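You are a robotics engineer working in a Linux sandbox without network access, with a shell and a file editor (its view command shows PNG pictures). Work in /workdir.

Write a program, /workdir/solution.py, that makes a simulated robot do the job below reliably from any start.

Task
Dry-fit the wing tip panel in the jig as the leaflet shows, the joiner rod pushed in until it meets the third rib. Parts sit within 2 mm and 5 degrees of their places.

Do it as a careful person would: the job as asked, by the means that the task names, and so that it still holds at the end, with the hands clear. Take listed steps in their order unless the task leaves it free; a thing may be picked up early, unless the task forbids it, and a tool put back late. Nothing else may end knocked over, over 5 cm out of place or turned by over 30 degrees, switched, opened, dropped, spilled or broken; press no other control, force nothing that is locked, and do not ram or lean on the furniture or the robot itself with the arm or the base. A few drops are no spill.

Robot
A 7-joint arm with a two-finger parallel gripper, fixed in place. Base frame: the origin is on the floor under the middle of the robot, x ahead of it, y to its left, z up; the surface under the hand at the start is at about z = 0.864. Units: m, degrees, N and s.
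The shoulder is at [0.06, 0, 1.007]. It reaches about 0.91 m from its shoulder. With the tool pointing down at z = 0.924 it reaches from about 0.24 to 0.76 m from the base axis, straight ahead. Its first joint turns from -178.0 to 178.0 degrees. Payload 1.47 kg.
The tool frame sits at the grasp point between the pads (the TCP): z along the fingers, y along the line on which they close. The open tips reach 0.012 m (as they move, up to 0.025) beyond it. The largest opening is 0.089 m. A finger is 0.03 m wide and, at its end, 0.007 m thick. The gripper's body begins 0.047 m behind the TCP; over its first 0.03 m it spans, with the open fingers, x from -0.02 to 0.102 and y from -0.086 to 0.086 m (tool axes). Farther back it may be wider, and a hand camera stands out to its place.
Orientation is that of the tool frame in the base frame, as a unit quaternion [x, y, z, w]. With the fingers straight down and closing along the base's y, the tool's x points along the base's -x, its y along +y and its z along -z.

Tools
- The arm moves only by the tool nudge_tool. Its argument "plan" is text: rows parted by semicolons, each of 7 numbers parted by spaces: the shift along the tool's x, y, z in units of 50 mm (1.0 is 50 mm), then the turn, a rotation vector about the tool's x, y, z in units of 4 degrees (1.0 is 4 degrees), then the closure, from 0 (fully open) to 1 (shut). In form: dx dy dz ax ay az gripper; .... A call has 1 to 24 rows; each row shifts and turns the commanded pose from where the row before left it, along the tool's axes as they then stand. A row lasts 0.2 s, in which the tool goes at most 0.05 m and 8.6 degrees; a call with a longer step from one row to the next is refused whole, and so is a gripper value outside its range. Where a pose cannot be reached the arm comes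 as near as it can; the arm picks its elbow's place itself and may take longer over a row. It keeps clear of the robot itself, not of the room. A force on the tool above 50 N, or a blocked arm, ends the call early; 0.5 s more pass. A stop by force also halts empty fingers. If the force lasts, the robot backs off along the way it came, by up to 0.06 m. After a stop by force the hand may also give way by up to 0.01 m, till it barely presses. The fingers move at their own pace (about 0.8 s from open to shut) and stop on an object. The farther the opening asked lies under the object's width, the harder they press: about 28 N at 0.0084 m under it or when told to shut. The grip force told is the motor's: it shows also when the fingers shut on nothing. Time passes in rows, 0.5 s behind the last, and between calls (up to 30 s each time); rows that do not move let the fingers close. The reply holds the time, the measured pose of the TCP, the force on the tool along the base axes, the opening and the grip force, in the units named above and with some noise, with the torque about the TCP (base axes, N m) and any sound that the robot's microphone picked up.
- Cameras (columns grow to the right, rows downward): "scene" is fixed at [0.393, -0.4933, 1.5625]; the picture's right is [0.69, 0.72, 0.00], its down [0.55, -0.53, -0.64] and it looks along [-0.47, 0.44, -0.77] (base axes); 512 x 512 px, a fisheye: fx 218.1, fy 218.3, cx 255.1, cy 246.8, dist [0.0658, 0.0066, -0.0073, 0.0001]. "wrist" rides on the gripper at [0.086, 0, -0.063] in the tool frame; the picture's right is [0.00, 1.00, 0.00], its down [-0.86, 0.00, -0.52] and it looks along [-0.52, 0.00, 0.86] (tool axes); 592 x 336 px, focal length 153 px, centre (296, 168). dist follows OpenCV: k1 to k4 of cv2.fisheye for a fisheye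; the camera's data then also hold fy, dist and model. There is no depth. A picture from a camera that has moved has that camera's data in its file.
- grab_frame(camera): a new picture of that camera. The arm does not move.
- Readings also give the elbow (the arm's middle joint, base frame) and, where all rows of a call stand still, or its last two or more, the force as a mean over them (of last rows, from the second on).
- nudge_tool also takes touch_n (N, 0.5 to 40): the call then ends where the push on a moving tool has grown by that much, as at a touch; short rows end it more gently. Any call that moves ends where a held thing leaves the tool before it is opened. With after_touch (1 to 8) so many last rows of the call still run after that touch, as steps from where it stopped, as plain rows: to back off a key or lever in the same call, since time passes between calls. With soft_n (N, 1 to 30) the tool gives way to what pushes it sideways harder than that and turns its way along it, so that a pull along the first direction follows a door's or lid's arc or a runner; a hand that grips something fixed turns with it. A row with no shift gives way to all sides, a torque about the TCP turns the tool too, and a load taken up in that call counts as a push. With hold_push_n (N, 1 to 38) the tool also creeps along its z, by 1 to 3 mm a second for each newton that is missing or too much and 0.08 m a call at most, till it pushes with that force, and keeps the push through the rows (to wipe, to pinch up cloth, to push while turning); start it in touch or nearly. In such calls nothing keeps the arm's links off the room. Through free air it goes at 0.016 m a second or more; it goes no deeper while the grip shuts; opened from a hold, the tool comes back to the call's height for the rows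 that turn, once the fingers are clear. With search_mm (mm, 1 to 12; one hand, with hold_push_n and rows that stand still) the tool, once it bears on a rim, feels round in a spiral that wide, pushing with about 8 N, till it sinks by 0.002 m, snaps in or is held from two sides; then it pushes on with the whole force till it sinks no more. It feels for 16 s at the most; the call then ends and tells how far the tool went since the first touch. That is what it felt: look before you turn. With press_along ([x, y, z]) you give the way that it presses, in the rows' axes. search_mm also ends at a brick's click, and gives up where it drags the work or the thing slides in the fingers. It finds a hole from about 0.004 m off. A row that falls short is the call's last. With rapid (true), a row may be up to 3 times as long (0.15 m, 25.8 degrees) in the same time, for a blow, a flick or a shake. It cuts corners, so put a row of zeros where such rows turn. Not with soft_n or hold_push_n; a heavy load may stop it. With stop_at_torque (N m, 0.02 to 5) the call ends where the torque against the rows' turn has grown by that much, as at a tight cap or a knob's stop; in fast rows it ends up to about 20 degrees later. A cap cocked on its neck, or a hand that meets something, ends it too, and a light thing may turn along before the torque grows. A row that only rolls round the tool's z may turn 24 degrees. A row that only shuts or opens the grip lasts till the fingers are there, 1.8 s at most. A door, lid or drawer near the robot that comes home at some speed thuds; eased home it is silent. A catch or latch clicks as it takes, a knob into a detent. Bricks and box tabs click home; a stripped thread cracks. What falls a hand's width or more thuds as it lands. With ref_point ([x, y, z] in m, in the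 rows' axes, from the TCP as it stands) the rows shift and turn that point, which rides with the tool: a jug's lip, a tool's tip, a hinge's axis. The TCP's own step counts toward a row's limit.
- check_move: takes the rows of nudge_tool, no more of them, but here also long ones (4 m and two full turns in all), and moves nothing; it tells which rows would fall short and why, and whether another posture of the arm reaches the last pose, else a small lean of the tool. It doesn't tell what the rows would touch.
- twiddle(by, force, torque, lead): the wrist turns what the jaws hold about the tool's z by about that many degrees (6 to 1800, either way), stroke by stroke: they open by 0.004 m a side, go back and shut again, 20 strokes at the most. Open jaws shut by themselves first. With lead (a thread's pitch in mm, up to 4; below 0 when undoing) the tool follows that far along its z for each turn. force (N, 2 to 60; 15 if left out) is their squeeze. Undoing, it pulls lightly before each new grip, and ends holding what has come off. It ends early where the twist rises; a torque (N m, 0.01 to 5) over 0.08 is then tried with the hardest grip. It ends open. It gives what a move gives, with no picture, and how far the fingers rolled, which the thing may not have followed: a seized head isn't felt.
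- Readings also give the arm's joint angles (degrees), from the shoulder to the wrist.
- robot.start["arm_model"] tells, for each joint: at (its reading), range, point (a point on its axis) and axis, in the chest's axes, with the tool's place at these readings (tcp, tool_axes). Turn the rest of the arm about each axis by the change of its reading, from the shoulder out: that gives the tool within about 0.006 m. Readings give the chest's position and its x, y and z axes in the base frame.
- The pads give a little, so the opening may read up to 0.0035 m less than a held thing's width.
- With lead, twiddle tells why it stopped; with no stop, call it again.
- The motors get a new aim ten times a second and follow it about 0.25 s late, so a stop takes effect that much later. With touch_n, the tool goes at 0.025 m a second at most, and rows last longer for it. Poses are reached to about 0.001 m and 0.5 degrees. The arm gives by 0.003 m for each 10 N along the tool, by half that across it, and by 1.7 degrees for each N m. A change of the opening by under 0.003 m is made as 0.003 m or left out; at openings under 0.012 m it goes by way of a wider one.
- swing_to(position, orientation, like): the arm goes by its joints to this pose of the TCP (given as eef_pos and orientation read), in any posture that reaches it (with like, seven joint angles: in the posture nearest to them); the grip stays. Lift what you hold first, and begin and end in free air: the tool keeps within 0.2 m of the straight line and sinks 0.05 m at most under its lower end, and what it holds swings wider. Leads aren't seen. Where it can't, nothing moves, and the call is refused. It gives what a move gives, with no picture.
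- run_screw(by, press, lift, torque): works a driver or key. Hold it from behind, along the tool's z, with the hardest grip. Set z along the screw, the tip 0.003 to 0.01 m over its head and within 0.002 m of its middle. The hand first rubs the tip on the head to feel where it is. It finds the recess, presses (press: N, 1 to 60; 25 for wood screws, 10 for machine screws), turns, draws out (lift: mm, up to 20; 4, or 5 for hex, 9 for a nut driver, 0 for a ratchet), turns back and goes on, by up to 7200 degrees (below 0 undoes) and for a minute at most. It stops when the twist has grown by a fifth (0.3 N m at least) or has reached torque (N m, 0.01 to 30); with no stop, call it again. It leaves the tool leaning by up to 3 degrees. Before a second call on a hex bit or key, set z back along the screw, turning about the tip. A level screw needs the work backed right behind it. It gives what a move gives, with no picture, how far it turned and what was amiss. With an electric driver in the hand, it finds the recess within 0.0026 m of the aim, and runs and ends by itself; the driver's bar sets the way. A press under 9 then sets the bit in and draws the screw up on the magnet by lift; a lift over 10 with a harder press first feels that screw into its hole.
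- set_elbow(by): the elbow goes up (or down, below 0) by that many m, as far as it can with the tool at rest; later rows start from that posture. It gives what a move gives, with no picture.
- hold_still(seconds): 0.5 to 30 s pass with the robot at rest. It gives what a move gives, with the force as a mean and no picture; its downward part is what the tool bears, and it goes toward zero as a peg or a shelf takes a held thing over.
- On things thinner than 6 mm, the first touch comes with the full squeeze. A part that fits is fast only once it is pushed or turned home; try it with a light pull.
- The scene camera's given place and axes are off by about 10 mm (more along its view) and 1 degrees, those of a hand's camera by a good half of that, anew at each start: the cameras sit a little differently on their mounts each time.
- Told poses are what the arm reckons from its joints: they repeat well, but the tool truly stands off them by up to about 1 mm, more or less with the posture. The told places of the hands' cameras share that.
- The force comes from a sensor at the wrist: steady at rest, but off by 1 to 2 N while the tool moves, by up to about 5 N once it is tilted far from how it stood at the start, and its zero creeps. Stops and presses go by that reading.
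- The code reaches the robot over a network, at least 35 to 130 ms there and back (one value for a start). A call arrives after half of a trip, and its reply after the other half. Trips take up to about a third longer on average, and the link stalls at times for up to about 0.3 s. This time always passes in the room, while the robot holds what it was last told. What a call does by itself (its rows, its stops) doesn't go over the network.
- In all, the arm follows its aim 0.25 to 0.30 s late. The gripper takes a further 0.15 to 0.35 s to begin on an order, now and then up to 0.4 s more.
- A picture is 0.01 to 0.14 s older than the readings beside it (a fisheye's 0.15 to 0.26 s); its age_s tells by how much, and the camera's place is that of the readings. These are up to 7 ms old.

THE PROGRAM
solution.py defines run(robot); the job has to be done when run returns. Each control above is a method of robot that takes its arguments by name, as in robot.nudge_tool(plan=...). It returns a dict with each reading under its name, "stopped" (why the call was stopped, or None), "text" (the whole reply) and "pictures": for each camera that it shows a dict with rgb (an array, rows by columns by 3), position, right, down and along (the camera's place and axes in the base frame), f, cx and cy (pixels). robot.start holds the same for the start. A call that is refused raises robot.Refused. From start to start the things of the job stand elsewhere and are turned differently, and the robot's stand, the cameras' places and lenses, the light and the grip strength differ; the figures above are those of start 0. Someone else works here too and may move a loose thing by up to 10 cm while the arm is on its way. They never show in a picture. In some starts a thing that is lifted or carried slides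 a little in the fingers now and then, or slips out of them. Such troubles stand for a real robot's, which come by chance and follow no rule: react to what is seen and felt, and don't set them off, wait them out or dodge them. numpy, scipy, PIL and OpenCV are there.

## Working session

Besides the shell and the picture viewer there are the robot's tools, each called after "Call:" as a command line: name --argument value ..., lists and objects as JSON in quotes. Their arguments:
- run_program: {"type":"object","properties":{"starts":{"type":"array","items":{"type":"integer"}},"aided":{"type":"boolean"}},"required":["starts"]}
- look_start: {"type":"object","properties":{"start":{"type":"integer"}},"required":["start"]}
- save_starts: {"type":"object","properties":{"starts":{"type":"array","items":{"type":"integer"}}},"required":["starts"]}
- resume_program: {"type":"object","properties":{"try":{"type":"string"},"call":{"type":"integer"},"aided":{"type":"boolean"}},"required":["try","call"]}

Start 0 reads:
t: 0.0
eef_pos: [0.4297, 0.2395, 1.199]
orientation: [-0.001, 1.0, 0.0, 0.0]
contact_force: [0.0, 0.0, 0.0]
torque: [0.0, 0.0, 0.0]
grip_width: 0.0887
grasp_force: 0.1
joint angles: [32.4, -1.6, 0.5, 80.1, 0.0, 101.5, -147.1]
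elbow: [0.0969, 0.0241, 1.3009]
chest position: [0.0, 0.0, 1.0069]
chest axes: [[1.0, 0.0004, 0.0], [-0.0004, 1.0, 0.0], [0.0, 0.0, 1.0]]
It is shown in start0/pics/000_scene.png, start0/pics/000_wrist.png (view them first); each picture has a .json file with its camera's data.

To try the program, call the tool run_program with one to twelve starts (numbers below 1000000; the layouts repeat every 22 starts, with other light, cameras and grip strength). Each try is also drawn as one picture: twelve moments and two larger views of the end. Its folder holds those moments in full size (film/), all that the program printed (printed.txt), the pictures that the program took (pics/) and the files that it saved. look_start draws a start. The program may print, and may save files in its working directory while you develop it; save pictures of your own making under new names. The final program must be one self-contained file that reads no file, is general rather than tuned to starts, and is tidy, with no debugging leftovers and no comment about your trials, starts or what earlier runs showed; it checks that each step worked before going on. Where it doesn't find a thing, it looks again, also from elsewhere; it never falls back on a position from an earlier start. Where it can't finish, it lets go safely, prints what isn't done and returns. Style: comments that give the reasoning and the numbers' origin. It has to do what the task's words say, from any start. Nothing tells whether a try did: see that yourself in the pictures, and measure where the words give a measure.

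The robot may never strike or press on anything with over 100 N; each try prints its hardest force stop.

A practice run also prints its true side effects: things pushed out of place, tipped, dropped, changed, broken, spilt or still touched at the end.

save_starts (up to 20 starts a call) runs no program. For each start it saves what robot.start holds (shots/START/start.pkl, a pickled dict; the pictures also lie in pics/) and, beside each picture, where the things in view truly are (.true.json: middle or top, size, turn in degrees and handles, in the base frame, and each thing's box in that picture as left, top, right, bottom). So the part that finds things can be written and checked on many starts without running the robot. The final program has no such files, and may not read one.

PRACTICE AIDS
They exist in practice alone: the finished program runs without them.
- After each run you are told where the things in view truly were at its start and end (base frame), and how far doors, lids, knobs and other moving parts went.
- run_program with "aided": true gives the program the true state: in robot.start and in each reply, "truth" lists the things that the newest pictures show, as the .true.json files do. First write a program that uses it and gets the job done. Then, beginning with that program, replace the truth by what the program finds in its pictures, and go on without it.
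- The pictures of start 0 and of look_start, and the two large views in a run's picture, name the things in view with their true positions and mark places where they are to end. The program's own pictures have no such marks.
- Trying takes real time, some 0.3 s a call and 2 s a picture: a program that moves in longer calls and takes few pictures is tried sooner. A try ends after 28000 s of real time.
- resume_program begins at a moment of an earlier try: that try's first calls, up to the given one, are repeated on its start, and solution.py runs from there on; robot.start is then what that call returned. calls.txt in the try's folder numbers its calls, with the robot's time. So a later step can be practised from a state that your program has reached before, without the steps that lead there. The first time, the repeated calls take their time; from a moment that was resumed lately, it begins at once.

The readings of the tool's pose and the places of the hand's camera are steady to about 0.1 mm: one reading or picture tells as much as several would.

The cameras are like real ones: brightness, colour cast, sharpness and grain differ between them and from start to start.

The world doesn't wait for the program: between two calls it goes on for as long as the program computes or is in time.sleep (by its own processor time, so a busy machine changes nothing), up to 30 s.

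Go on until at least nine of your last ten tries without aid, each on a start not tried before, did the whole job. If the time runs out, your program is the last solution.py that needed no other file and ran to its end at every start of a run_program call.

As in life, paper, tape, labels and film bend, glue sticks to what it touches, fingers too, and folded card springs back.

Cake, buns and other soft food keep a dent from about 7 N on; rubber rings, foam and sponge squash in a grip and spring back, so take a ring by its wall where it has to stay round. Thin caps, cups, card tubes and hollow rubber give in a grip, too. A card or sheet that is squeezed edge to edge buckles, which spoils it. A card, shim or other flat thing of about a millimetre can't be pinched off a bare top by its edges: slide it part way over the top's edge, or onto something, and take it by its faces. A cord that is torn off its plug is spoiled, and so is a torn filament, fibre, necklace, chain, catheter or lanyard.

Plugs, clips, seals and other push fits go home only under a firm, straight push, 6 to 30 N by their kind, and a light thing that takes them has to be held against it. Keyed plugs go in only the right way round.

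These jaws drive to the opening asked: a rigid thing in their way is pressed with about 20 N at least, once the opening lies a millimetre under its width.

```bash
cd /workdir; ls -laR . | head -50; cat start0/pics/*.json
```

```text
.:
total 16
drwxr-xr-x  4 agent agent 4096 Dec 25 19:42 .
drwxr-xr-x 22 root  root  4096 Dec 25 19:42 ..
drwxr-xr-x  2 agent agent 4096 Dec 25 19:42 pics
drwxr-xr-x  3 agent agent 4096 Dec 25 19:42 start0

./pics:
total 8
drwxr-xr-x 2 agent agent 4096 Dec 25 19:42 .
drwxr-xr-x 4 agent agent 4096 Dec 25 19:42 ..

./start0:
total 12
drwxr-xr-x 3 agent agent 4096 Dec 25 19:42 .
drwxr-xr-x 4 agent agent 4096 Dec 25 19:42 ..
drwxr-xr-x 2 agent agent 4096 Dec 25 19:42 pics

./start0/pics:
total 692
drwxr-xr-x 2 agent agent   4096 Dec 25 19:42 .
drwxr-xr-x 3 agent agent   4096 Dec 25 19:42 ..
-rw-r--r-- 1 agent agent    269 Jan  1  1970 000_scene.json
-rw-r--r-- 1 agent agent 392653 Jan  1  1970 000_scene.png
-rw-r--r-- 1 agent agent    194 Jan  1  1970 000_wrist.json
-rw-r--r-- 1 agent agent 295693 Jan  1  1970 000_wrist.png
{"position": [0.393, -0.4933, 1.5625], "right": [0.69, 0.7238, 0.0], "down": [0.5538, -0.528, -0.6439], "along": [-0.466, 0.4443, -0.7651], "f": 218.1, "cx": 255.1, "cy": 246.8, "fy": 218.3, "dist": [0.0658, 0.0066, -0.0073, 0.0001], "model": "fisheye", "age_s": 0.221}{"position": [0.3445, 0.2403, 1.261], "right": [-0.0009, 1.0, -0.0012], "down": [0.856, 0.0013, 0.5171], "along": [0.5171, -0.0006, -0.856], "f": 153.0, "cx": 296.0, "cy": 168.0, "age_s": 0.049}
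```

View /workdir/start0/pics/000_scene.png

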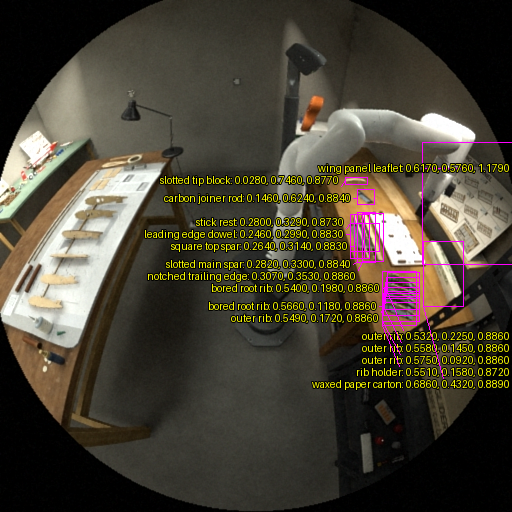

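View /workdir/start0/pics/000_wrist.png

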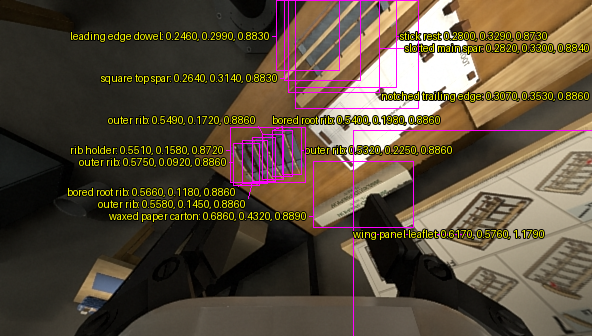

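Call:
save_starts --starts '[0,1,2,3,4,5,6,7,8,9,10,11,12,13,14,15,16,17,18,19]'

```text
shots/0: start.pkl, pics/000_scene.true.json, pics/000_wrist.true.json
shots/1: start.pkl, pics/000_scene.true.json, pics/000_wrist.true.json
shots/2: start.pkl, pics/000_scene.true.json, pics/000_wrist.true.json
shots/3: start.pkl, pics/000_scene.true.json, pics/000_wrist.true.json
shots/4: start.pkl, pics/000_scene.true.json, pics/000_wrist.true.json
shots/5: start.pkl, pics/000_scene.true.json, pics/000_wrist.true.json
shots/6: start.pkl, pics/000_scene.true.json, pics/000_wrist.true.json
shots/7: start.pkl, pics/000_scene.true.json, pics/000_wrist.true.json
shots/8: start.pkl, pics/000_scene.true.json, pics/000_wrist.true.json
shots/9: start.pkl, pics/000_scene.true.json, pics/000_wrist.true.json
shots/10: start.pkl, pics/000_scene.true.json, pics/000_wrist.true.json
shots/11: start.pkl, pics/000_scene.true.json, pics/000_wrist.true.json
shots/12: start.pkl, pics/000_scene.true.json, pics/000_wrist.true.json
shots/13: start.pkl, pics/000_scene.true.json, pics/000_wrist.true.json
shots/14: start.pkl, pics/000_scene.true.json, pics/000_wrist.true.json
shots/15: start.pkl, pics/000_scene.true.json, pics/000_wrist.true.json
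shots/16: start.pkl, pics/000_scene.true.json, pics/000_wrist.true.json
shots/17: start.pkl, pics/000_scene.true.json, pics/000_wrist.true.json
shots/18: start.pkl, pics/000_scene.true.json, pics/000_wrist.true.json
shots/19: start.pkl, pics/000_scene.true.json, pics/000_wrist.true.json
```

Call:
look_start --start 1

```text
t: 0.0
eef_pos: [0.3166, 0.0455, 1.2239]
orientation: [0.001, 1.0, 0.001, 0.0]
contact_force: [0.0, 0.0, 0.0]
torque: [0.0, 0.0, 0.0]
grip_width: 0.0888
grasp_force: 0.1
joint angles: [73.6, -43.0, -28.7, 100.9, -21.4, 116.7, -138.1]
elbow: [0.0369, -0.1671, 1.2529]
chest position: [-0.0001, -0.0001, 1.0069]
chest axes: [[1.0, 0.0004, 0.0], [-0.0004, 1.0, 0.0], [0.0, 0.0, 1.0]]
pictures: runs/002_start1/pics/000_scene.png, runs/002_start1/pics/000_wrist.png
```

```bash
cd /workdir; ls shots/0 shots/0/pics; python3 -c "
import json
for t in json.load(open('shots/0/pics/000_scene.true.json')) if isinstance(json.load(open('shots/0/pics/000_scene.true.json')),list) else [json.load(open('shots/0/pics/000_scene.true.json'))]: print(t)
"; python3 -c "
import pickle
d=pickle.load(open('shots/0/start.pkl','rb'))
for k,v in d.items():
    if k!='pictures': print(k,':',v)
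for k,v in d['pictures'].items():
    print(k,{a:(b if a!='rgb' else b.shape) for a,b in v.items()})
"; nproc; free -g; python3 -V; pip list 2>/dev/null
```

```text
shots/0:
pics
start.pkl

shots/0/pics:
000_scene.json
000_scene.png
000_scene.true.json
000_wrist.json
000_wrist.png
000_wrist.true.json
{'time_s': 0.0, 'things': [{'name': 'slotted main spar', 'centre': [0.282, 0.33, 0.884], 'size': [0.295, 0.003, 0.018], 'yaw': -48.0, 'tilt': 0, 'foot_top_z': [0.875, 0.893], 'box': [357, 212, 375, 262]}, {'name': 'notched trailing edge', 'centre': [0.307, 0.353, 0.886], 'size': [0.295, 0.026, 0.008], 'yaw': -48.0, 'tilt': 0, 'foot_top_z': [0.882, 0.89], 'box': [362, 213, 383, 261]}, {'name': 'bored root rib', 'centre': [0.566, 0.118, 0.886], 'size': [0.003, 0.15, 0.027], 'yaw': -72.0, 'tilt': 0, 'foot_top_z': [0.872, 0.899], 'box': [383, 293, 419, 315]}, {'name': 'bored root rib', 'centre': [0.54, 0.198, 0.886], 'size': [0.003, 0.15, 0.027], 'yaw': -72.0, 'tilt': 0, 'foot_top_z': [0.872, 0.899], 'box': [386, 277, 419, 296]}, {'name': 'outer rib', 'centre': [0.532, 0.225, 0.886], 'size': [0.003, 0.15, 0.027], 'yaw': -72.0, 'tilt': 0, 'foot_top_z': [0.872, 0.899], 'box': [387, 272, 419, 291]}, {'name': 'outer rib', 'centre': [0.549, 0.172, 0.886], 'size': [0.003, 0.15, 0.027], 'yaw': -72.0, 'tilt': 0, 'foot_top_z': [0.872, 0.899], 'box': [385, 282, 419, 302]}, {'name': 'outer rib', 'centre': [0.558, 0.145, 0.886], 'size': [0.003, 0.15, 0.027], 'yaw': -72.0, 'tilt': 0, 'foot_top_z': [0.872, 0.899], 'box': [384, 287, 419, 309]}, {'name': 'outer rib', 'centre': [0.575, 0.092, 0.886], 'size': [0.003, 0.15, 0.027], 'yaw': -72.0, 'tilt': 0, 'foot_top_z': [0.872, 0.899], 'box': [382, 298, 419, 321]}, {'name': 'slotted tip block', 'centre': [0.028, 0.746, 0.877], 'size': [0.02, 0.143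, 0.027], 'yaw': 132.0, 'tilt': 0, 'foot_top_z': [0.864, 0.891], 'box': [345, 177, 367, 184]}, {'name': 'leading edge dowel', 'centre': [0.246, 0.299, 0.883], 'size': [0.273, 0.006, 0.006], 'yaw': -48.0, 'tilt': 13, 'foot_top_z': [0.879, 0.886], 'box': [350, 214, 364, 258]}, {'name': 'square top spar', 'centre': [0.264, 0.314, 0.883], 'size': [0.273, 0.006, 0.006], 'yaw': -48.0, 'tilt': 0, 'foot_top_z': [0.88, 0.886], 'box': [354, 214, 369, 258]}, {'name': 'carbon joiner rod', 'centre': [0.146, 0.624, 0.884], 'size': [0.13, 0.01, 0.01], 'yaw': -19.0, 'tilt': 13, 'foot_top_z': [0.878, 0.89], 'box': [357, 189, 374, 204]}, {'name': 'rib holder', 'centre': [0.551, 0.158, 0.872], 'size': [0.18, 0.125, 0.016], 'yaw': -72.0, 'tilt': 0, 'foot_top_z': [0.864, 0.88], 'box': [382, 271, 416, 325]}, {'name': 'stick rest', 'centre': [0.28, 0.329, 0.873], 'size': [0.16, 0.104, 0.018], 'yaw': -48.0, 'tilt': 0, 'foot_top_z': [0.864, 0.882], 'box': [350, 223, 379, 251]}, {'name': 'wing panel leaflet', 'centre': [0.617, 0.576, 1.179], 'size': [0.42, 0.136, 0.29], 'yaw': -45.0, 'tilt': 0, 'foot_top_z': [1.034, 1.324], 'box': [422, 142, 522, 264]}, {'name': 'waxed paper carton', 'centre': [0.686, 0.432, 0.889], 'size': [0.31, 0.05, 0.05], 'yaw': -51.0, 'tilt': 0, 'foot_top_z': [0.864, 0.914], 'box': [423, 241, 463, 306]}]}
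stopped : None
text : t: 0.0
eef_pos: [0.4297, 0.2395, 1.199]
orientation: [-0.001, 1.0, 0.0, 0.0]
contact_force: [0.0, 0.0, 0.0]
torque: [0.0, 0.0, 0.0]
grip_width: 0.0887
grasp_force: 0.1
joint angles: [32.4, -1.6, 0.5, 80.1, 0.0, 101.5, -147.1]
elbow: [0.0969, 0.0241, 1.3009]
chest position: [0.0, 0.0, 1.0069]
chest axes: [[1.0, 0.0004, 0.0], [-0.0004, 1.0, 0.0], [0.0, 0.0, 1.0]]
t : 0.0
eef_pos : [0.4297, 0.2395, 1.199]
orientation : [-0.001, 1.0, 0.0, 0.0]
contact_force : [0.0, 0.0, 0.0]
torque : [0.0, 0.0, 0.0]
grip_width : 0.0887
grasp_force : 0.1
joint angles : [32.4, -1.6, 0.5, 80.1, 0.0, 101.5, -147.1]
elbow : [0.0969, 0.0241, 1.3009]
chest position : [0.0, 0.0, 1.0069]
chest axes : [[1.0, 0.0004, 0.0], [-0.0004, 1.0, 0.0], [0.0, 0.0, 1.0]]
arm_model : {'at': [32.4, -1.58, 0.5, 80.07, 0.0, 101.53, -147.14], 'range': [[-175.0, 175.0], [-116.0, 118.0], [-175.0, 175.0], [-3.0, 181.0], [-175.0, 175.0], [-95.0, 178.0], [-175.0, 175.0]], 'point': [[0.06, 0.0, 0.0], [0.06, 0.0, 0.0], [0.0532, -0.0043, 0.2929], [0.0972, 0.0242, 0.2943], [0.366, 0.1981, 0.4386], [0.366, 0.1981, 0.4386], [0.4298, 0.2394, 0.3416]], 'axis': [[0.0, 0.0, 1.0], [-0.5358, 0.8443, 0.0], [-0.0233, -0.0148, 0.9996], [-0.5432, 0.8396, -0.0002], [0.8227, 0.5323, 0.1995], [-0.5432, 0.8396, -0.0003], [-0.0001, -0.0004, -1.0]], 'slides': [False, False, False, False, False, False, False], 'tcp': [0.4298, 0.2393, 0.1918], 'tool_axes': [[-1.0, -0.0007, 0.0001], [-0.0007, 1.0, -0.0004], [-0.0001, -0.0004, -1.0]]}
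scene {'position': array([ 0.393 , -0.4933,  1.5625]), 'right': array([0.69  , 0.7238, 0.    ]), 'down': array([ 0.5538, -0.528 , -0.6439]), 'along': array([-0.466 ,  0.4443, -0.7651]), 'f': 218.1, 'cx': 255.1, 'cy': 246.8, 'fy': 218.3, 'dist': array([ 0.0658,  0.0066, -0.0073,  0.0001]), 'model': 'fisheye', 'age_s': 0.221, 'rgb': (512, 512, 3)}
wrist {'position': array([0.3445, 0.2403, 1.261 ]), 'right': array([-9.0e-04,  1.0e+00, -1.2e-03]), 'down': array([0.856 , 0.0013, 0.5171]), 'along': array([ 5.171e-01, -6.000e-04, -8.560e-01]), 'f': 153.0, 'cx': 296.0, 'cy': 168.0, 'age_s': 0.049, 'rgb': (336, 592, 3)}
2
               total        used        free      shared  buff/cache   available
Mem:               3           0           3           0           0           3
Swap:              0           0           0
Python 3.13.15
```

View /workdir/runs/002_start1/pics/000_wrist.png

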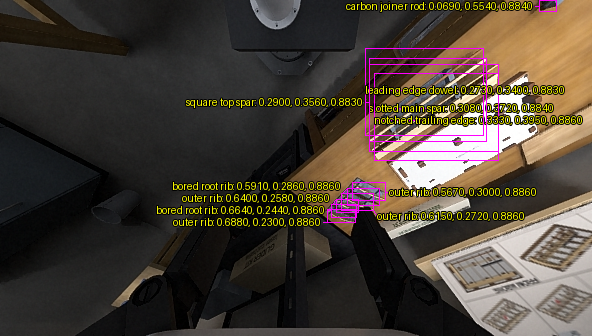

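View /workdir/runs/002_start1/pics/000_scene.png

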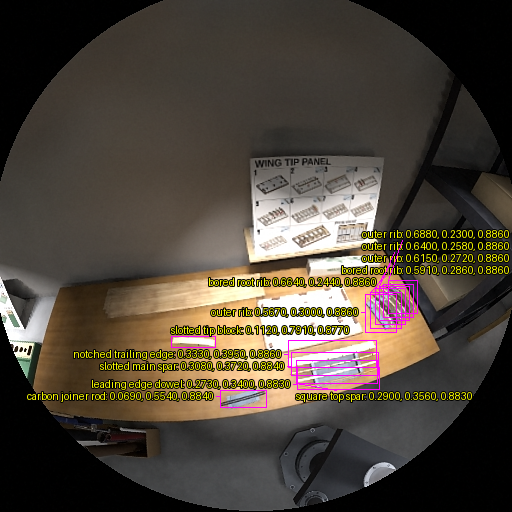

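Call:
save_starts --starts '[20,21,22,23,24,25,26,27,28,29,30,31,32,33,34,35,36,37,38,39]'

```text
shots/20: start.pkl, pics/000_scene.true.json, pics/000_wrist.true.json
shots/21: start.pkl, pics/000_scene.true.json, pics/000_wrist.true.json
shots/22: start.pkl, pics/000_scene.true.json, pics/000_wrist.true.json
shots/23: start.pkl, pics/000_scene.true.json, pics/000_wrist.true.json
shots/24: start.pkl, pics/000_scene.true.json, pics/000_wrist.true.json
shots/25: start.pkl, pics/000_scene.true.json, pics/000_wrist.true.json
shots/26: start.pkl, pics/000_scene.true.json, pics/000_wrist.true.json
shots/27: start.pkl, pics/000_scene.true.json, pics/000_wrist.true.json
shots/28: start.pkl, pics/000_scene.true.json, pics/000_wrist.true.json
shots/29: start.pkl, pics/000_scene.true.json, pics/000_wrist.true.json
shots/30: start.pkl, pics/000_scene.true.json, pics/000_wrist.true.json
shots/31: start.pkl, pics/000_scene.true.json, pics/000_wrist.true.json
shots/32: start.pkl, pics/000_scene.true.json, pics/000_wrist.true.json
shots/33: start.pkl, pics/000_scene.true.json, pics/000_wrist.true.json
shots/34: start.pkl, pics/000_scene.true.json, pics/000_wrist.true.json
shots/35: start.pkl, pics/000_scene.true.json, pics/000_wrist.true.json
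shots/36: start.pkl, pics/000_scene.true.json, pics/000_wrist.true.json
shots/37: start.pkl, pics/000_scene.true.json, pics/000_wrist.true.json
shots/38: start.pkl, pics/000_scene.true.json, pics/000_wrist.true.json
shots/39: start.pkl, pics/000_scene.true.json, pics/000_wrist.true.json
```

```bash
cd /workdir; mkdir -p v; cat > mont.py <<'E'
import sys, cv2, numpy as np
def mont(files, cols, out, scale=1, labels=None):
    ims=[cv2.imread(f) if isinstance(f,str) else f for f in files]
    h=max(i.shape[0] for i in ims); w=max(i.shape[1] for i in ims)
    rows=(len(ims)+cols-1)//cols
    M=np.zeros((rows*h,cols*w,3),np.uint8)
    for k,i in enumerate(ims):
        i=i.copy()
        if labels: cv2.putText(i,str(labels[k]),(4,16),0,0.5,(0,255,0),1)
        M[(k//cols)*h:(k//cols)*h+i.shape[0],(k%cols)*w:(k%cols)*w+i.shape[1]]=i
    if scale!=1: M=cv2.resize(M,None,fx=scale,fy=scale,interpolation=cv2.INTER_CUBIC if scale>1 else cv2.INTER_AREA)
    cv2.imwrite(out,M)
E
python3 -c "
from mont import *
mont([f'shots/{i}/pics/000_scene.png' for i in range(12)],4,'v/a.png',labels=list(range(12)))
mont([f'shots/{i}/pics/000_wrist.png' for i in range(12)],3,'v/b.png',labels=list(range(12)))
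"; python3 -c "import scipy,cv2,numpy,PIL;print(scipy.__version__,cv2.__version__,numpy.__version__)"; python3 -c "import matplotlib" ; python3 -c "import torch"; python3 -c "import numba"; which gcc g++ cc
```

```text
1.16.1 4.12.0 2.3.5Traceback (most recent call last):
  File "<string>", line 1, in <module>
    import matplotlib
ModuleNotFoundError: No module named 'matplotlib'
Traceback (most recent call last):
  File "<string>", line 1, in <module>
    import torch
ModuleNotFoundError: No module named 'torch'
Traceback (most recent call last):
  File "<string>", line 1, in <module>
    import numba
ModuleNotFoundError: No module named 'numba'
which: no gcc in (/usr/local/sbin:/usr/local/bin:/usr/sbin:/usr/bin:/sbin:/bin)
which: no g++ in (/usr/local/sbin:/usr/local/bin:/usr/sbin:/usr/bin:/sbin:/bin)
which: no cc in (/usr/local/sbin:/usr/local/bin:/usr/sbin:/usr/bin:/sbin:/bin)
```

View /workdir/v/a.png

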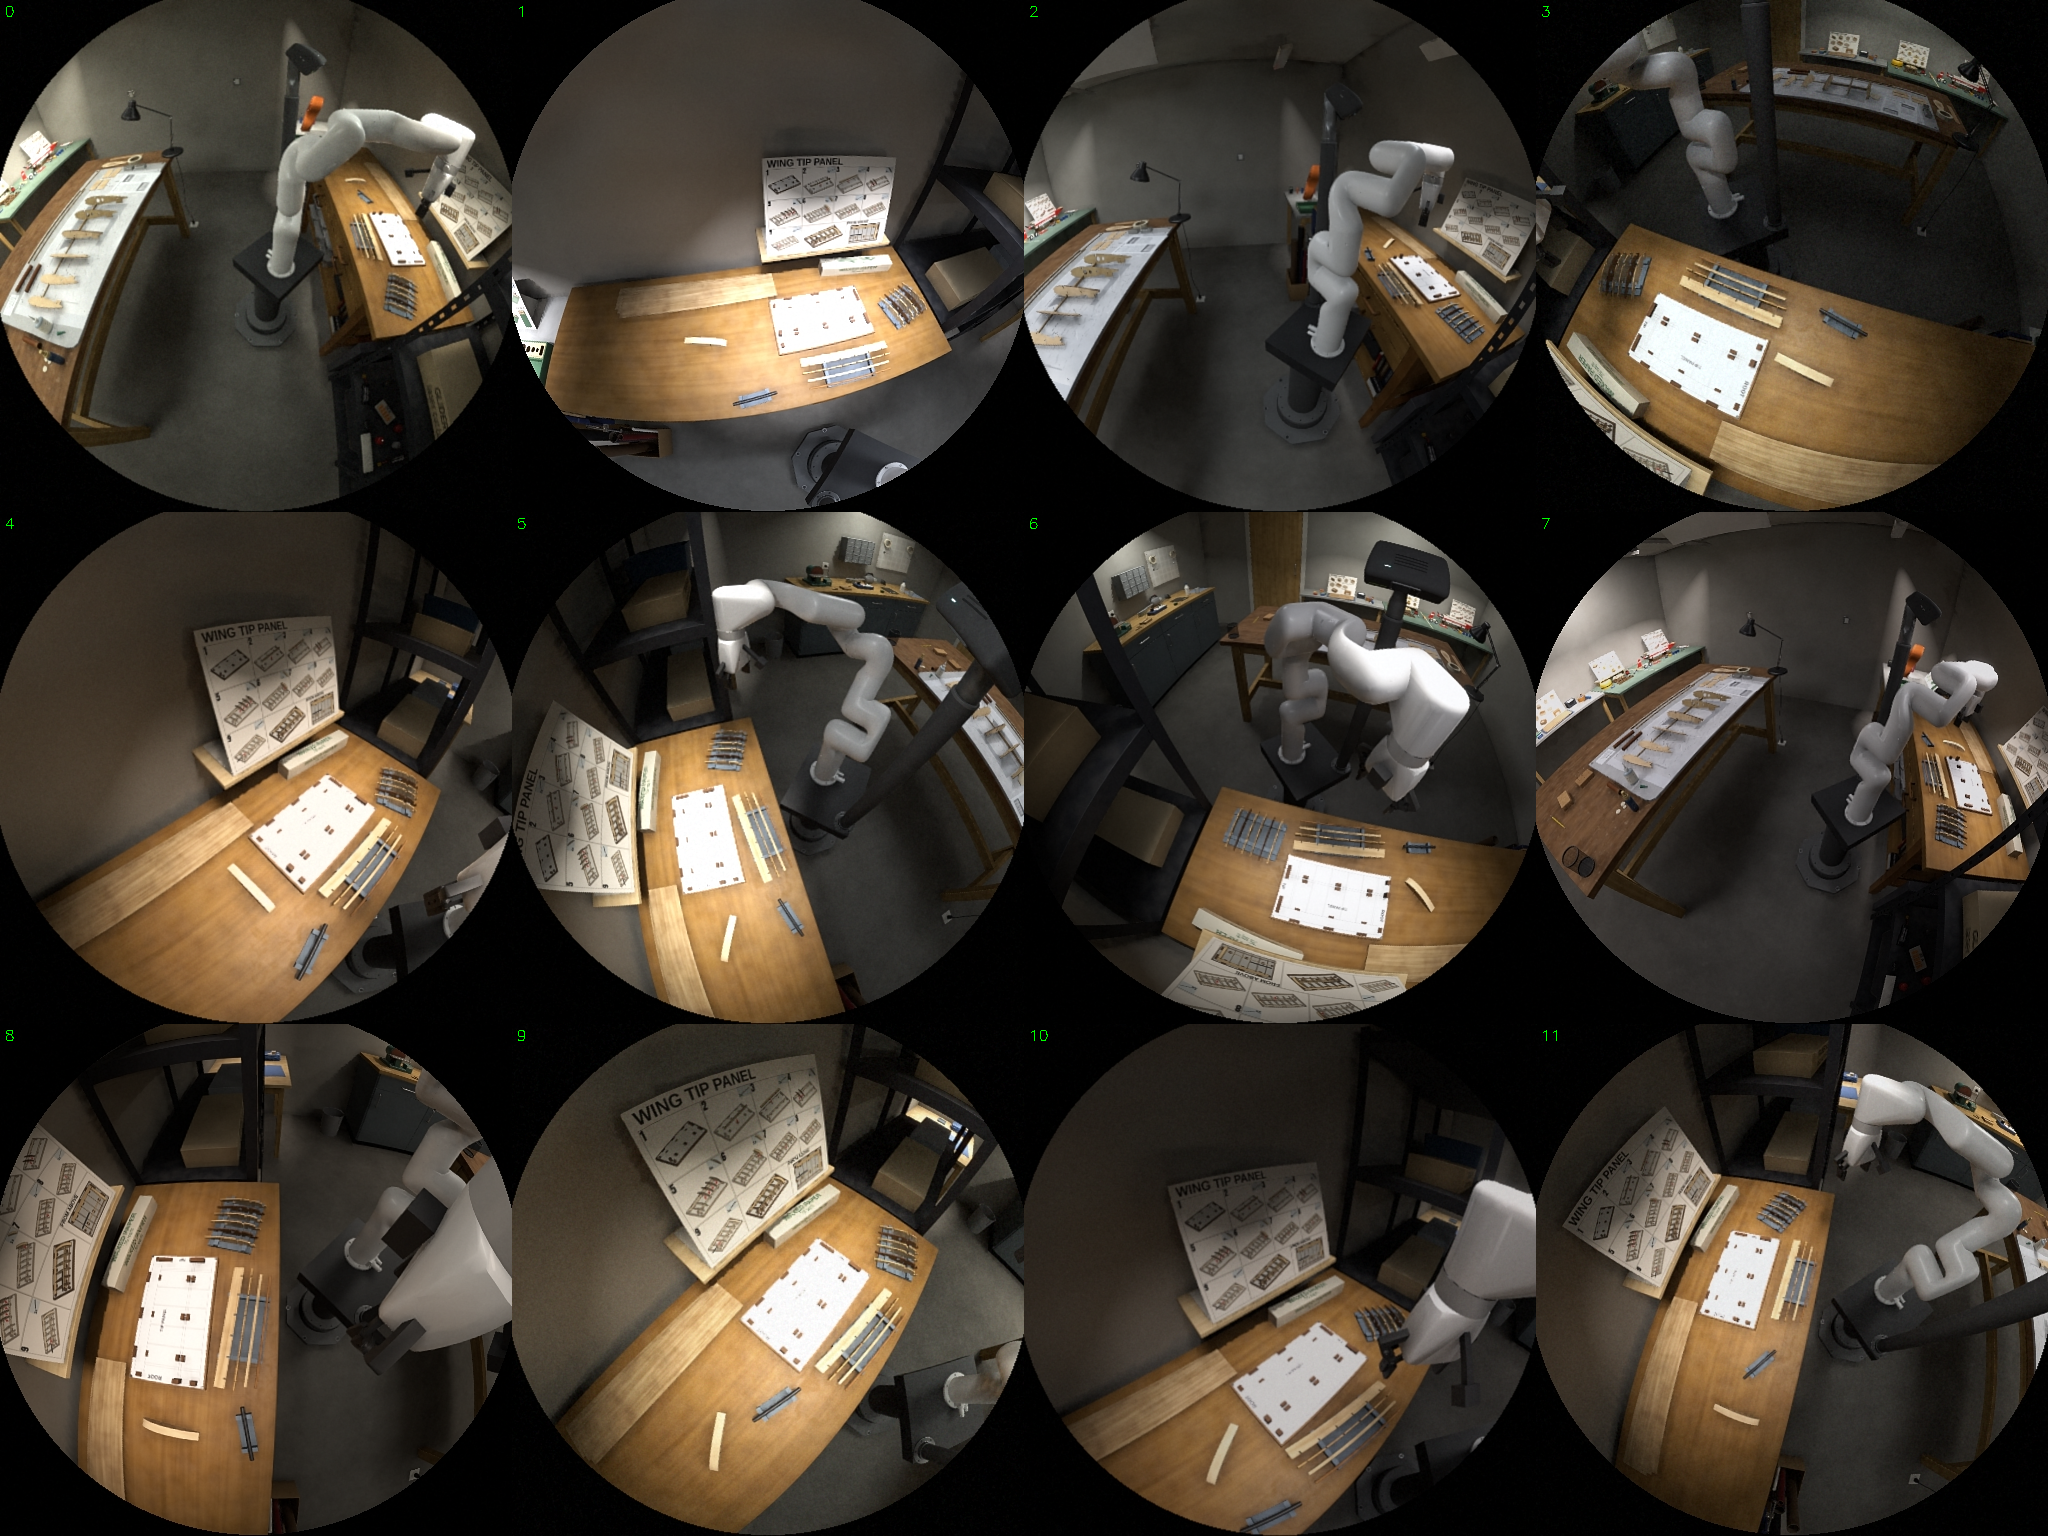

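View /workdir/v/b.png

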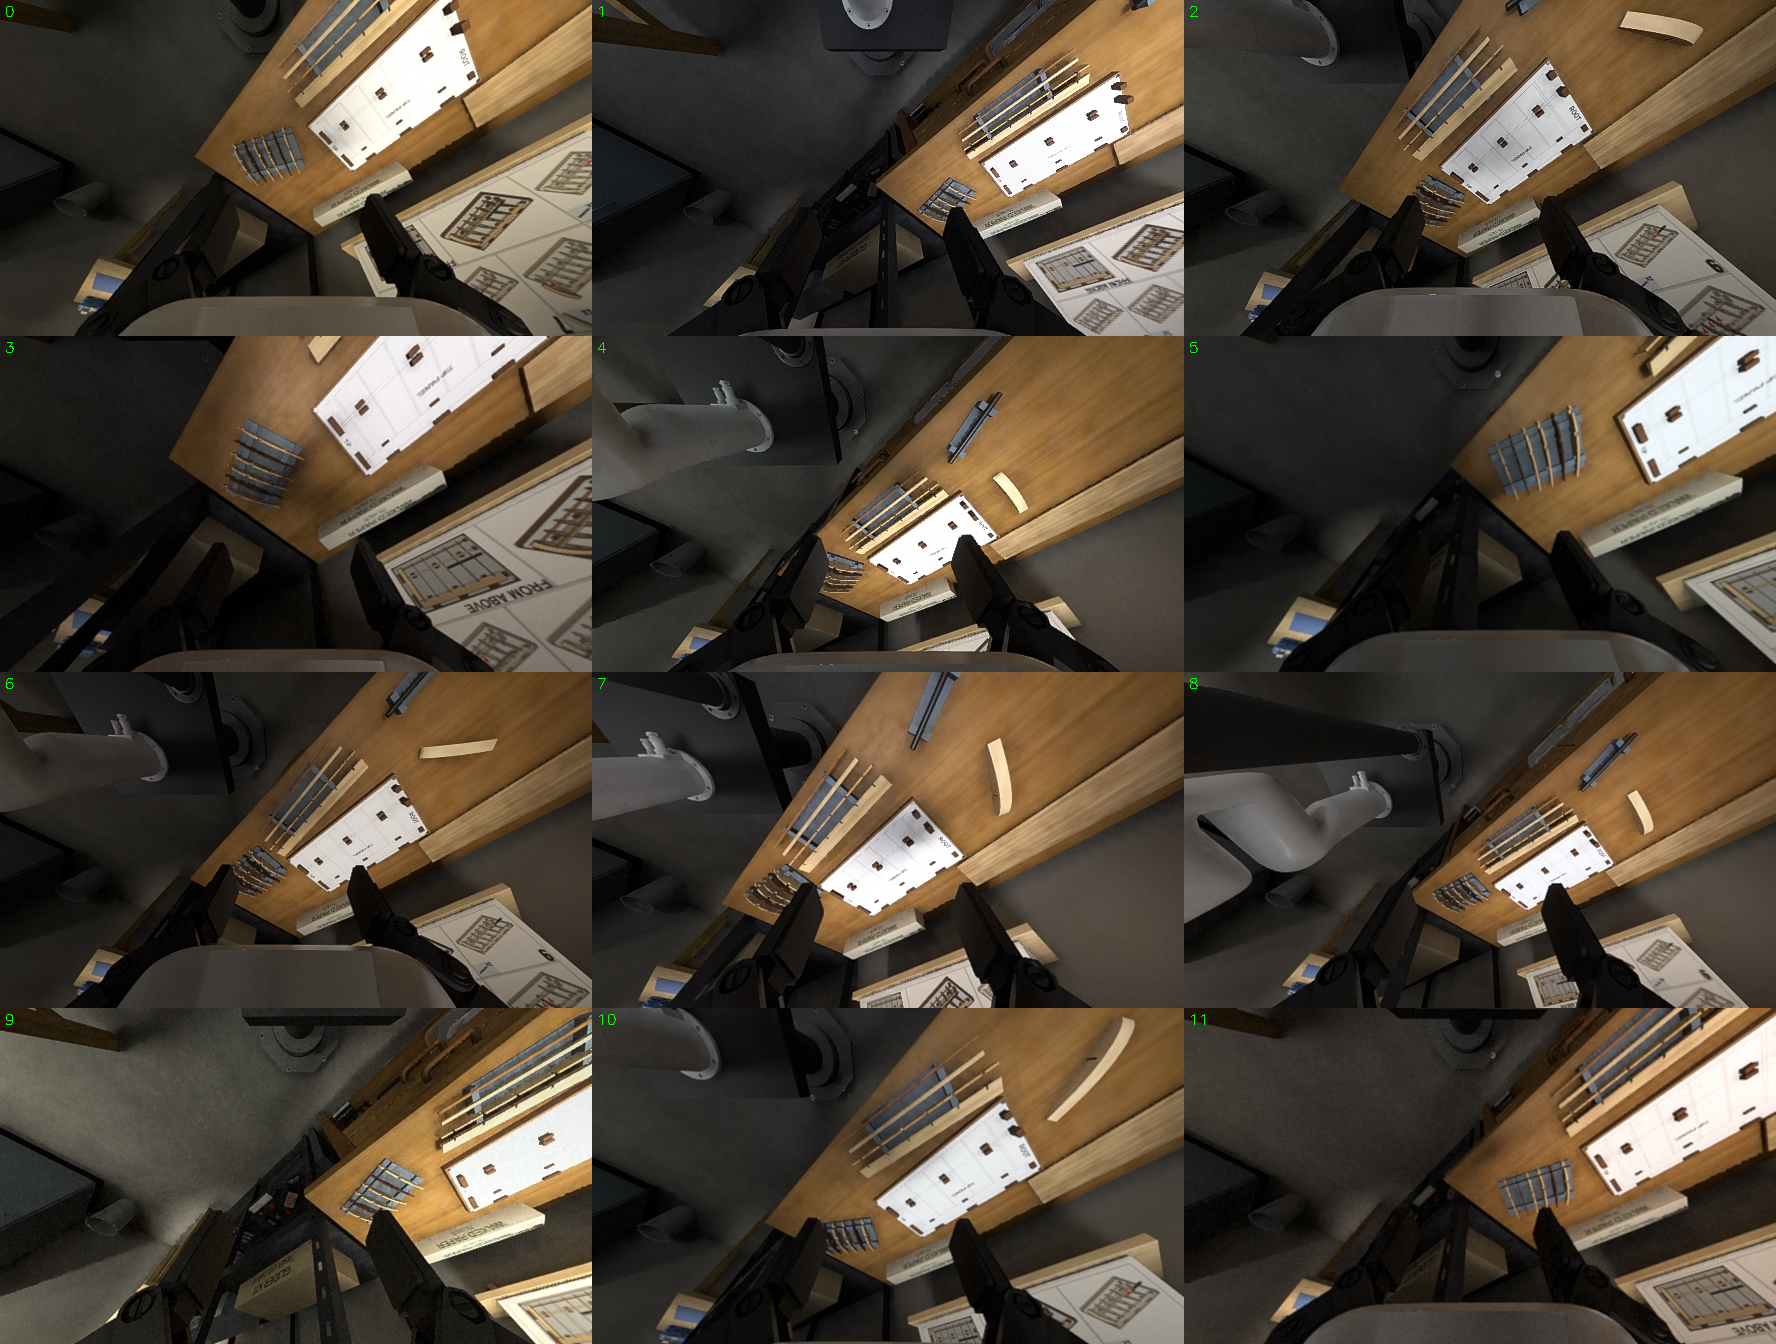

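```bash
cd /workdir; python3 -c "
import json,pickle,numpy as np
names=set()
for s in range(0,24):
    T={}
    for c in ('scene','wrist'):
        for t in json.load(open(f'shots/{s}/pics/000_{c}.true.json'))['things']:
            T[(t['name'],tuple(t['centre']))]=t
    d=pickle.load(open(f'shots/{s}/start.pkl','rb'))
    w=d['pictures']['wrist']
    print(s,'eef',d['eef_pos'],'f',w['f'],w['cx'],w['cy'],w.get('dist'),w['rgb'].shape,np.round(w['position']-d['eef_pos'],3),np.round(w['along'],2))
    out=[]
    for (n,c),t in T.items():
        names.add(n)
        if n in('slotted main spar','rib holder','carbon joiner rod','slotted tip block','wing panel leaflet'): out.append(f\"{n.split()[-1]} {c} {t['yaw']:.0f}\")
    print('    ',' | '.join(out))
print(names)
"
```

```text
0 eef [0.4297, 0.2395, 1.199] f 153.0 296.0 168.0 None (336, 592, 3) [-0.085  0.001  0.062] [ 0.52 -0.   -0.86]
     spar (0.282, 0.33, 0.884) -48 | block (0.028, 0.746, 0.877) 132 | rod (0.146, 0.624, 0.884) -19 | holder (0.551, 0.158, 0.872) -72 | leaflet (0.617, 0.576, 1.179) -45
1 eef [0.3166, 0.0455, 1.2239] f 153.0 296.0 168.0 None (336, 592, 3) [-0.085  0.001  0.062] [ 0.52  0.   -0.86]
     spar (0.308, 0.372, 0.884) -48 | block (0.112, 0.791, 0.877) 35 | rod (0.069, 0.554, 0.884) -38
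2 eef [0.2282, 0.4123, 1.1553] f 153.0 296.0 168.0 None (336, 592, 3) [-0.085 -0.001  0.062] [ 0.52  0.   -0.86]
     spar (0.197, 0.34, 0.884) -48 | block (0.075, 0.724, 0.877) 169 | rod (0.018, 0.508, 0.884) -59 | leaflet (0.524, 0.61, 1.179) -45 | holder (0.493, 0.261, 0.872) -36
3 eef [0.413, 0.3007, 1.1586] f 153.0 296.0 168.0 None (336, 592, 3) [-0.087 -0.001  0.062] [ 0.52 -0.   -0.85]
     spar (0.116, 0.417, 0.884) -47 | block (0.039, 0.669, 0.877) -143 | rod (-0.094, 0.614, 0.884) -58 | holder (0.44, 0.222, 0.872) -27 | leaflet (0.476, 0.646, 1.179) -45
4 eef [0.1036, 0.3679, 1.13] f 153.0 296.0 168.0 None (336, 592, 3) [-0.088 -0.001  0.062] [ 0.52  0.   -0.86]
     spar (0.257, 0.366, 0.884) -48 | block (0.195, 0.66, 0.877) -43 | rod (0.058, 0.522, 0.884) -27
5 eef [0.4267, 0.0495, 1.1385] f 153.0 296.0 168.0 None (336, 592, 3) [-0.088 -0.     0.062] [ 0.52  0.   -0.85]
     spar (0.152, 0.383, 0.884) -38 | block (0.07, 0.71, 0.877) -160 | rod (-0.051, 0.564, 0.884) -29 | holder (0.429, 0.166, 0.872) -65
6 eef [0.1214, 0.4292, 1.1582] f 153.0 296.0 168.0 None (336, 592, 3) [-0.085 -0.001  0.062] [ 0.52  0.   -0.86]
     spar (0.153, 0.453, 0.884) -38 | block (0.032, 0.757, 0.877) 6 | rod (-0.068, 0.633, 0.884) -38 | holder (0.379, 0.297, 0.872) -48 | leaflet (0.476, 0.717, 1.179) -45
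7 eef [0.083, 0.5228, 1.1159] f 153.0 296.0 168.0 None (336, 592, 3) [-0.087  0.001  0.062] [ 0.52 -0.   -0.86]
     spar (0.127, 0.395, 0.884) -44 | block (0.05, 0.731, 0.877) 116 | rod (-0.061, 0.588, 0.884) -23 | leaflet (0.476, 0.646, 1.179) -45
8 eef [-0.0024, 0.3666, 1.1937] f 153.0 296.0 168.0 None (336, 592, 3) [-0.085 -0.     0.062] [ 0.52 -0.   -0.86]
     spar (0.132, 0.476, 0.884) -50 | block (0.059, 0.777, 0.877) 130 | rod (-0.058, 0.635, 0.884) -32
9 eef [0.3653, -0.0119, 1.1389] f 153.0 296.0 168.0 None (336, 592, 3) [-0.086  0.001  0.062] [ 0.52  0.   -0.86]
     spar (0.289, 0.392, 0.884) -52 | block (0.066, 0.771, 0.877) -99 | rod (0.152, 0.631, 0.884) -59 | holder (0.543, 0.207, 0.872) -27
10 eef [0.2207, 0.443, 1.1178] f 153.0 296.0 168.0 None (336, 592, 3) [-0.085  0.001  0.062] [ 0.52 -0.   -0.86]
     spar (0.19, 0.489, 0.884) -54 | block (0.12, 0.768, 0.877) -101 | rod (-0.004, 0.654, 0.884) -58 | leaflet (0.553, 0.714, 1.179) -44 | holder (0.532, 0.315, 0.872) -80
11 eef [0.3859, 0.0652, 1.1343] f 153.0 296.0 168.0 None (336, 592, 3) [-0.085 -0.001  0.062] [ 0.52 -0.   -0.86]
     spar (0.26, 0.336, 0.884) -46 | block (-0.013, 0.719, 0.877) -47 | rod (0.084, 0.576, 0.884) -79 | holder (0.545, 0.222, 0.872) -68
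12 eef [0.0928, 0.3801, 1.211] f 153.0 296.0 168.0 None (336, 592, 3) [-0.086  0.002  0.062] [ 0.52 -0.   -0.86]
     spar (0.295, 0.378, 0.884) -49 | block (0.202, 0.717, 0.877) 163 | rod (0.095, 0.588, 0.884) -12
13 eef [0.1669, 0.3543, 1.2204] f 153.0 296.0 168.0 None (336, 592, 3) [-0.088  0.001  0.062] [ 0.52  0.   -0.86]
     spar (0.214, 0.398, 0.884) -39 | block (0.096, 0.764, 0.877) 35 | rod (0.018, 0.622, 0.884) -54
14 eef [0.4044, 0.2246, 1.1882] f 153.0 296.0 168.0 None (336, 592, 3) [-0.086  0.001  0.062] [ 0.52  0.   -0.86]
     spar (0.273, 0.423, 0.884) -45 | block (0.156, 0.689, 0.877) -103 | rod (0.082, 0.632, 0.884) -60 | holder (0.591, 0.261, 0.872) -16
15 eef [0.3892, 0.2505, 1.1949] f 153.0 296.0 168.0 None (336, 592, 3) [-0.083  0.001  0.06 ] [ 0.52  0.   -0.86]
     spar (0.237, 0.378, 0.884) -44 | block (0.174, 0.71, 0.877) -123 | rod (0.038, 0.619, 0.884) -20 | holder (0.493, 0.169, 0.872) -61 | leaflet (0.578, 0.616, 1.179) -45
16 eef [-0.009, 0.4383, 1.1149] f 153.0 296.0 168.0 None (336, 592, 3) [-0.087 -0.002  0.062] [ 0.52 -0.   -0.86]
     spar (0.215, 0.401, 0.884) -47 | block (0.039, 0.707, 0.877) 90 | rod (0.019, 0.549, 0.884) -43
17 eef [0.1622, 0.4245, 1.1699] f 153.0 296.0 168.0 None (336, 592, 3) [-0.088  0.     0.062] [ 0.52 -0.   -0.86]
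     spar (0.175, 0.431, 0.884) -52 | block (-0.084, 0.769, 0.877) 125 | rod (0.02, 0.707, 0.884) -63 | leaflet (0.476, 0.717, 1.179) -45 | holder (0.491, 0.42, 0.872) -44
18 eef [0.3821, 0.2623, 1.1368] f 153.0 296.0 168.0 None (336, 592, 3) [-0.086 -0.001  0.062] [ 0.52  0.   -0.86]
     spar (0.476, 0.179, 0.884) -95 | block (0.471, 0.578, 0.877) 5 | rod (0.526, 0.573, 0.884) -97
19 eef [0.3485, 0.3046, 1.1247] f 153.0 296.0 168.0 None (336, 592, 3) [-0.087  0.     0.062] [ 0.52  0.   -0.86]
     spar (0.213, 0.381, 0.884) -44 | block (0.065, 0.756, 0.877) 109 | rod (0.059, 0.564, 0.884) -54 | holder (0.537, 0.272, 0.872) -64 | leaflet (0.547, 0.646, 1.179) -45
20 eef [0.3832, 0.0809, 1.2117] f 153.0 296.0 168.0 None (336, 592, 3) [-0.087  0.002  0.062] [ 0.52 -0.   -0.86]
     spar (0.285, 0.389, 0.884) -37 | block (0.154, 0.762, 0.877) -8 | rod (0.063, 0.556, 0.884) -53
21 eef [0.187, 0.4027, 1.1366] f 153.0 296.0 168.0 None (336, 592, 3) [-0.086  0.002  0.062] [ 0.51 -0.   -0.86]
     spar (0.28, 0.343, 0.884) -45 | block (0.184, 0.641, 0.877) -179 | rod (0.071, 0.61, 0.884) -33
22 eef [0.3192, -0.028, 1.1811] f 153.0 296.0 168.0 None (336, 592, 3) [-0.086  0.001  0.062] [ 0.52 -0.   -0.86]
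     spar (0.282, 0.33, 0.884) -48 | block (0.028, 0.746, 0.877) 132 | rod (0.146, 0.624, 0.884) -19 | holder (0.551, 0.158, 0.872) -72
23 eef [0.1715, 0.4297, 1.1522] f 153.0 296.0 168.0 None (336, 592, 3) [-0.085 -0.001  0.062] [ 0.52  0.   -0.86]
     spar (0.308, 0.372, 0.884) -48 | block (0.112, 0.791, 0.877) 35 | rod (0.069, 0.554, 0.884) -38
{'outer rib', 'notched trailing edge', 'upper right workbench drawer', 'bored root rib', 'slotted main spar', 'leading edge dowel', 'stick rest', 'slotted tip block', 'rib holder', 'joiner rest', 'square top spar', 'carbon joiner rod', 'waxed paper carton', 'wing panel leaflet'}
```

```bash
cd /workdir; mkdir -p dev; cat > dev/explib.py <<'E'
import numpy as np, pickle, time, os
from scipy.spatial.transform import Rotation as Rot
def down(yaw_deg):
    # tool pointing down, tool x along given yaw
    a=np.radians(yaw_deg); x=np.array([np.cos(a),np.sin(a),0]); z=np.array([0,0,-1.]); return np.column_stack([x,np.cross(z,x),z])
class Arm:
    def __init__(s,robot):
        s.r=robot; s.last=robot.start; s.g=0.0; s.n=0; s.log=[]
        s.p=np.array(robot.start['eef_pos'],float); s.R=Rot.from_quat(robot.start['orientation']).as_matrix()
    def upd(s,r):
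        s.last=r; s.p=np.array(r['eef_pos'],float); s.R=Rot.from_quat(r['orientation']).as_matrix(); return r
    def rows(s,p,R,step=0.04,ang=7.0,g=None):
        g=s.g if g is None else g
        rv=Rot.from_matrix(s.R.T@R).as_rotvec(); d=np.array(p)-s.p
        n=max(1,int(np.ceil(max(np.linalg.norm(d)/step,np.degrees(np.linalg.norm(rv))/ang))))
        out=[];Rc=s.R.copy()
        for i in range(n):
            out.append(list(Rc.T@d/n/0.05)+list(np.degrees(rv)/n/4)+[g]); Rc=Rc@Rot.from_rotvec(rv/n).as_matrix()
        return out
    def go(s,p,R=None,step=0.04,ang=7.0,g=None,**kw):
        R=s.R if R is None else R
        if g is not None: s.g=g
        rows=s.rows(p,R,step,ang)
        for i in range(0,len(rows),24):
            r=s.upd(s.r.nudge_tool(plan='; '.join(' '.join(f'{v:.5f}' for v in row) for row in rows[i:i+24]),**kw))
            if r['stopped']: break
        return r
    def shot(s,name,cam='wrist'):
        r=s.r.grab_frame(camera=cam)
        d=dict(r['pictures'][cam]); d['eef']=s.p.copy(); d['R']=s.R.copy(); d['truth']=r.get('truth'); d['q']=s.last.get('joint angles'); d['w']=s.last.get('grip_width')
        pickle.dump(d,open(f'{name}.pkl','wb'))
        return r
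E
cat dev/explib.py > solution.py; cat >> solution.py <<'E'
def run(robot):
    a=Arm(robot)
    print(robot.start.keys()); print(robot.start['truth'])
    print([m for m in dir(robot) if not m.startswith('_')])
    c=np.array([0.476,0.646,1.179]); u=np.array([0.7071,-0.7071,0]); back=np.array([0.7071,0.7071,0])
    t=np.radians(25); up=np.cos(t)*np.array([0,0,1.])+np.sin(t)*back; n=np.cross(u,up)
    print(n)
    t0=time.time()
    r=a.go([0.3,0.3,1.2],down(-135))
    print(time.time()-t0,r['text'],r.keys(),r['pictures'].keys())
    # tool z into the leaflet, tool x up
    R=np.column_stack([up,np.cross(-n,up),-n])
    R2=R@Rot.from_euler('y',20,degrees=True).as_matrix()
    r=a.go(c+n*0.16-up*0.03,R2); print(r['text']); a.shot('leaf_all')
    k=0
    for v in (0.07,-0.01,-0.095):
        for h in (-0.155,-0.052,0.052,0.155):
            p=c+u*h+up*(v-0.05)+n*0.035
            r=a.go(p,R,touch_n=None) if False else a.go(p,R)
            print(k,np.round(a.p-p,4),r['stopped'],r['joint angles'],time.time()-t0); a.shot(f'leaf_{k}'); k+=1
    a.go(c+n*0.16-up*0.03,R2)
E
```

```text
(no output)
```

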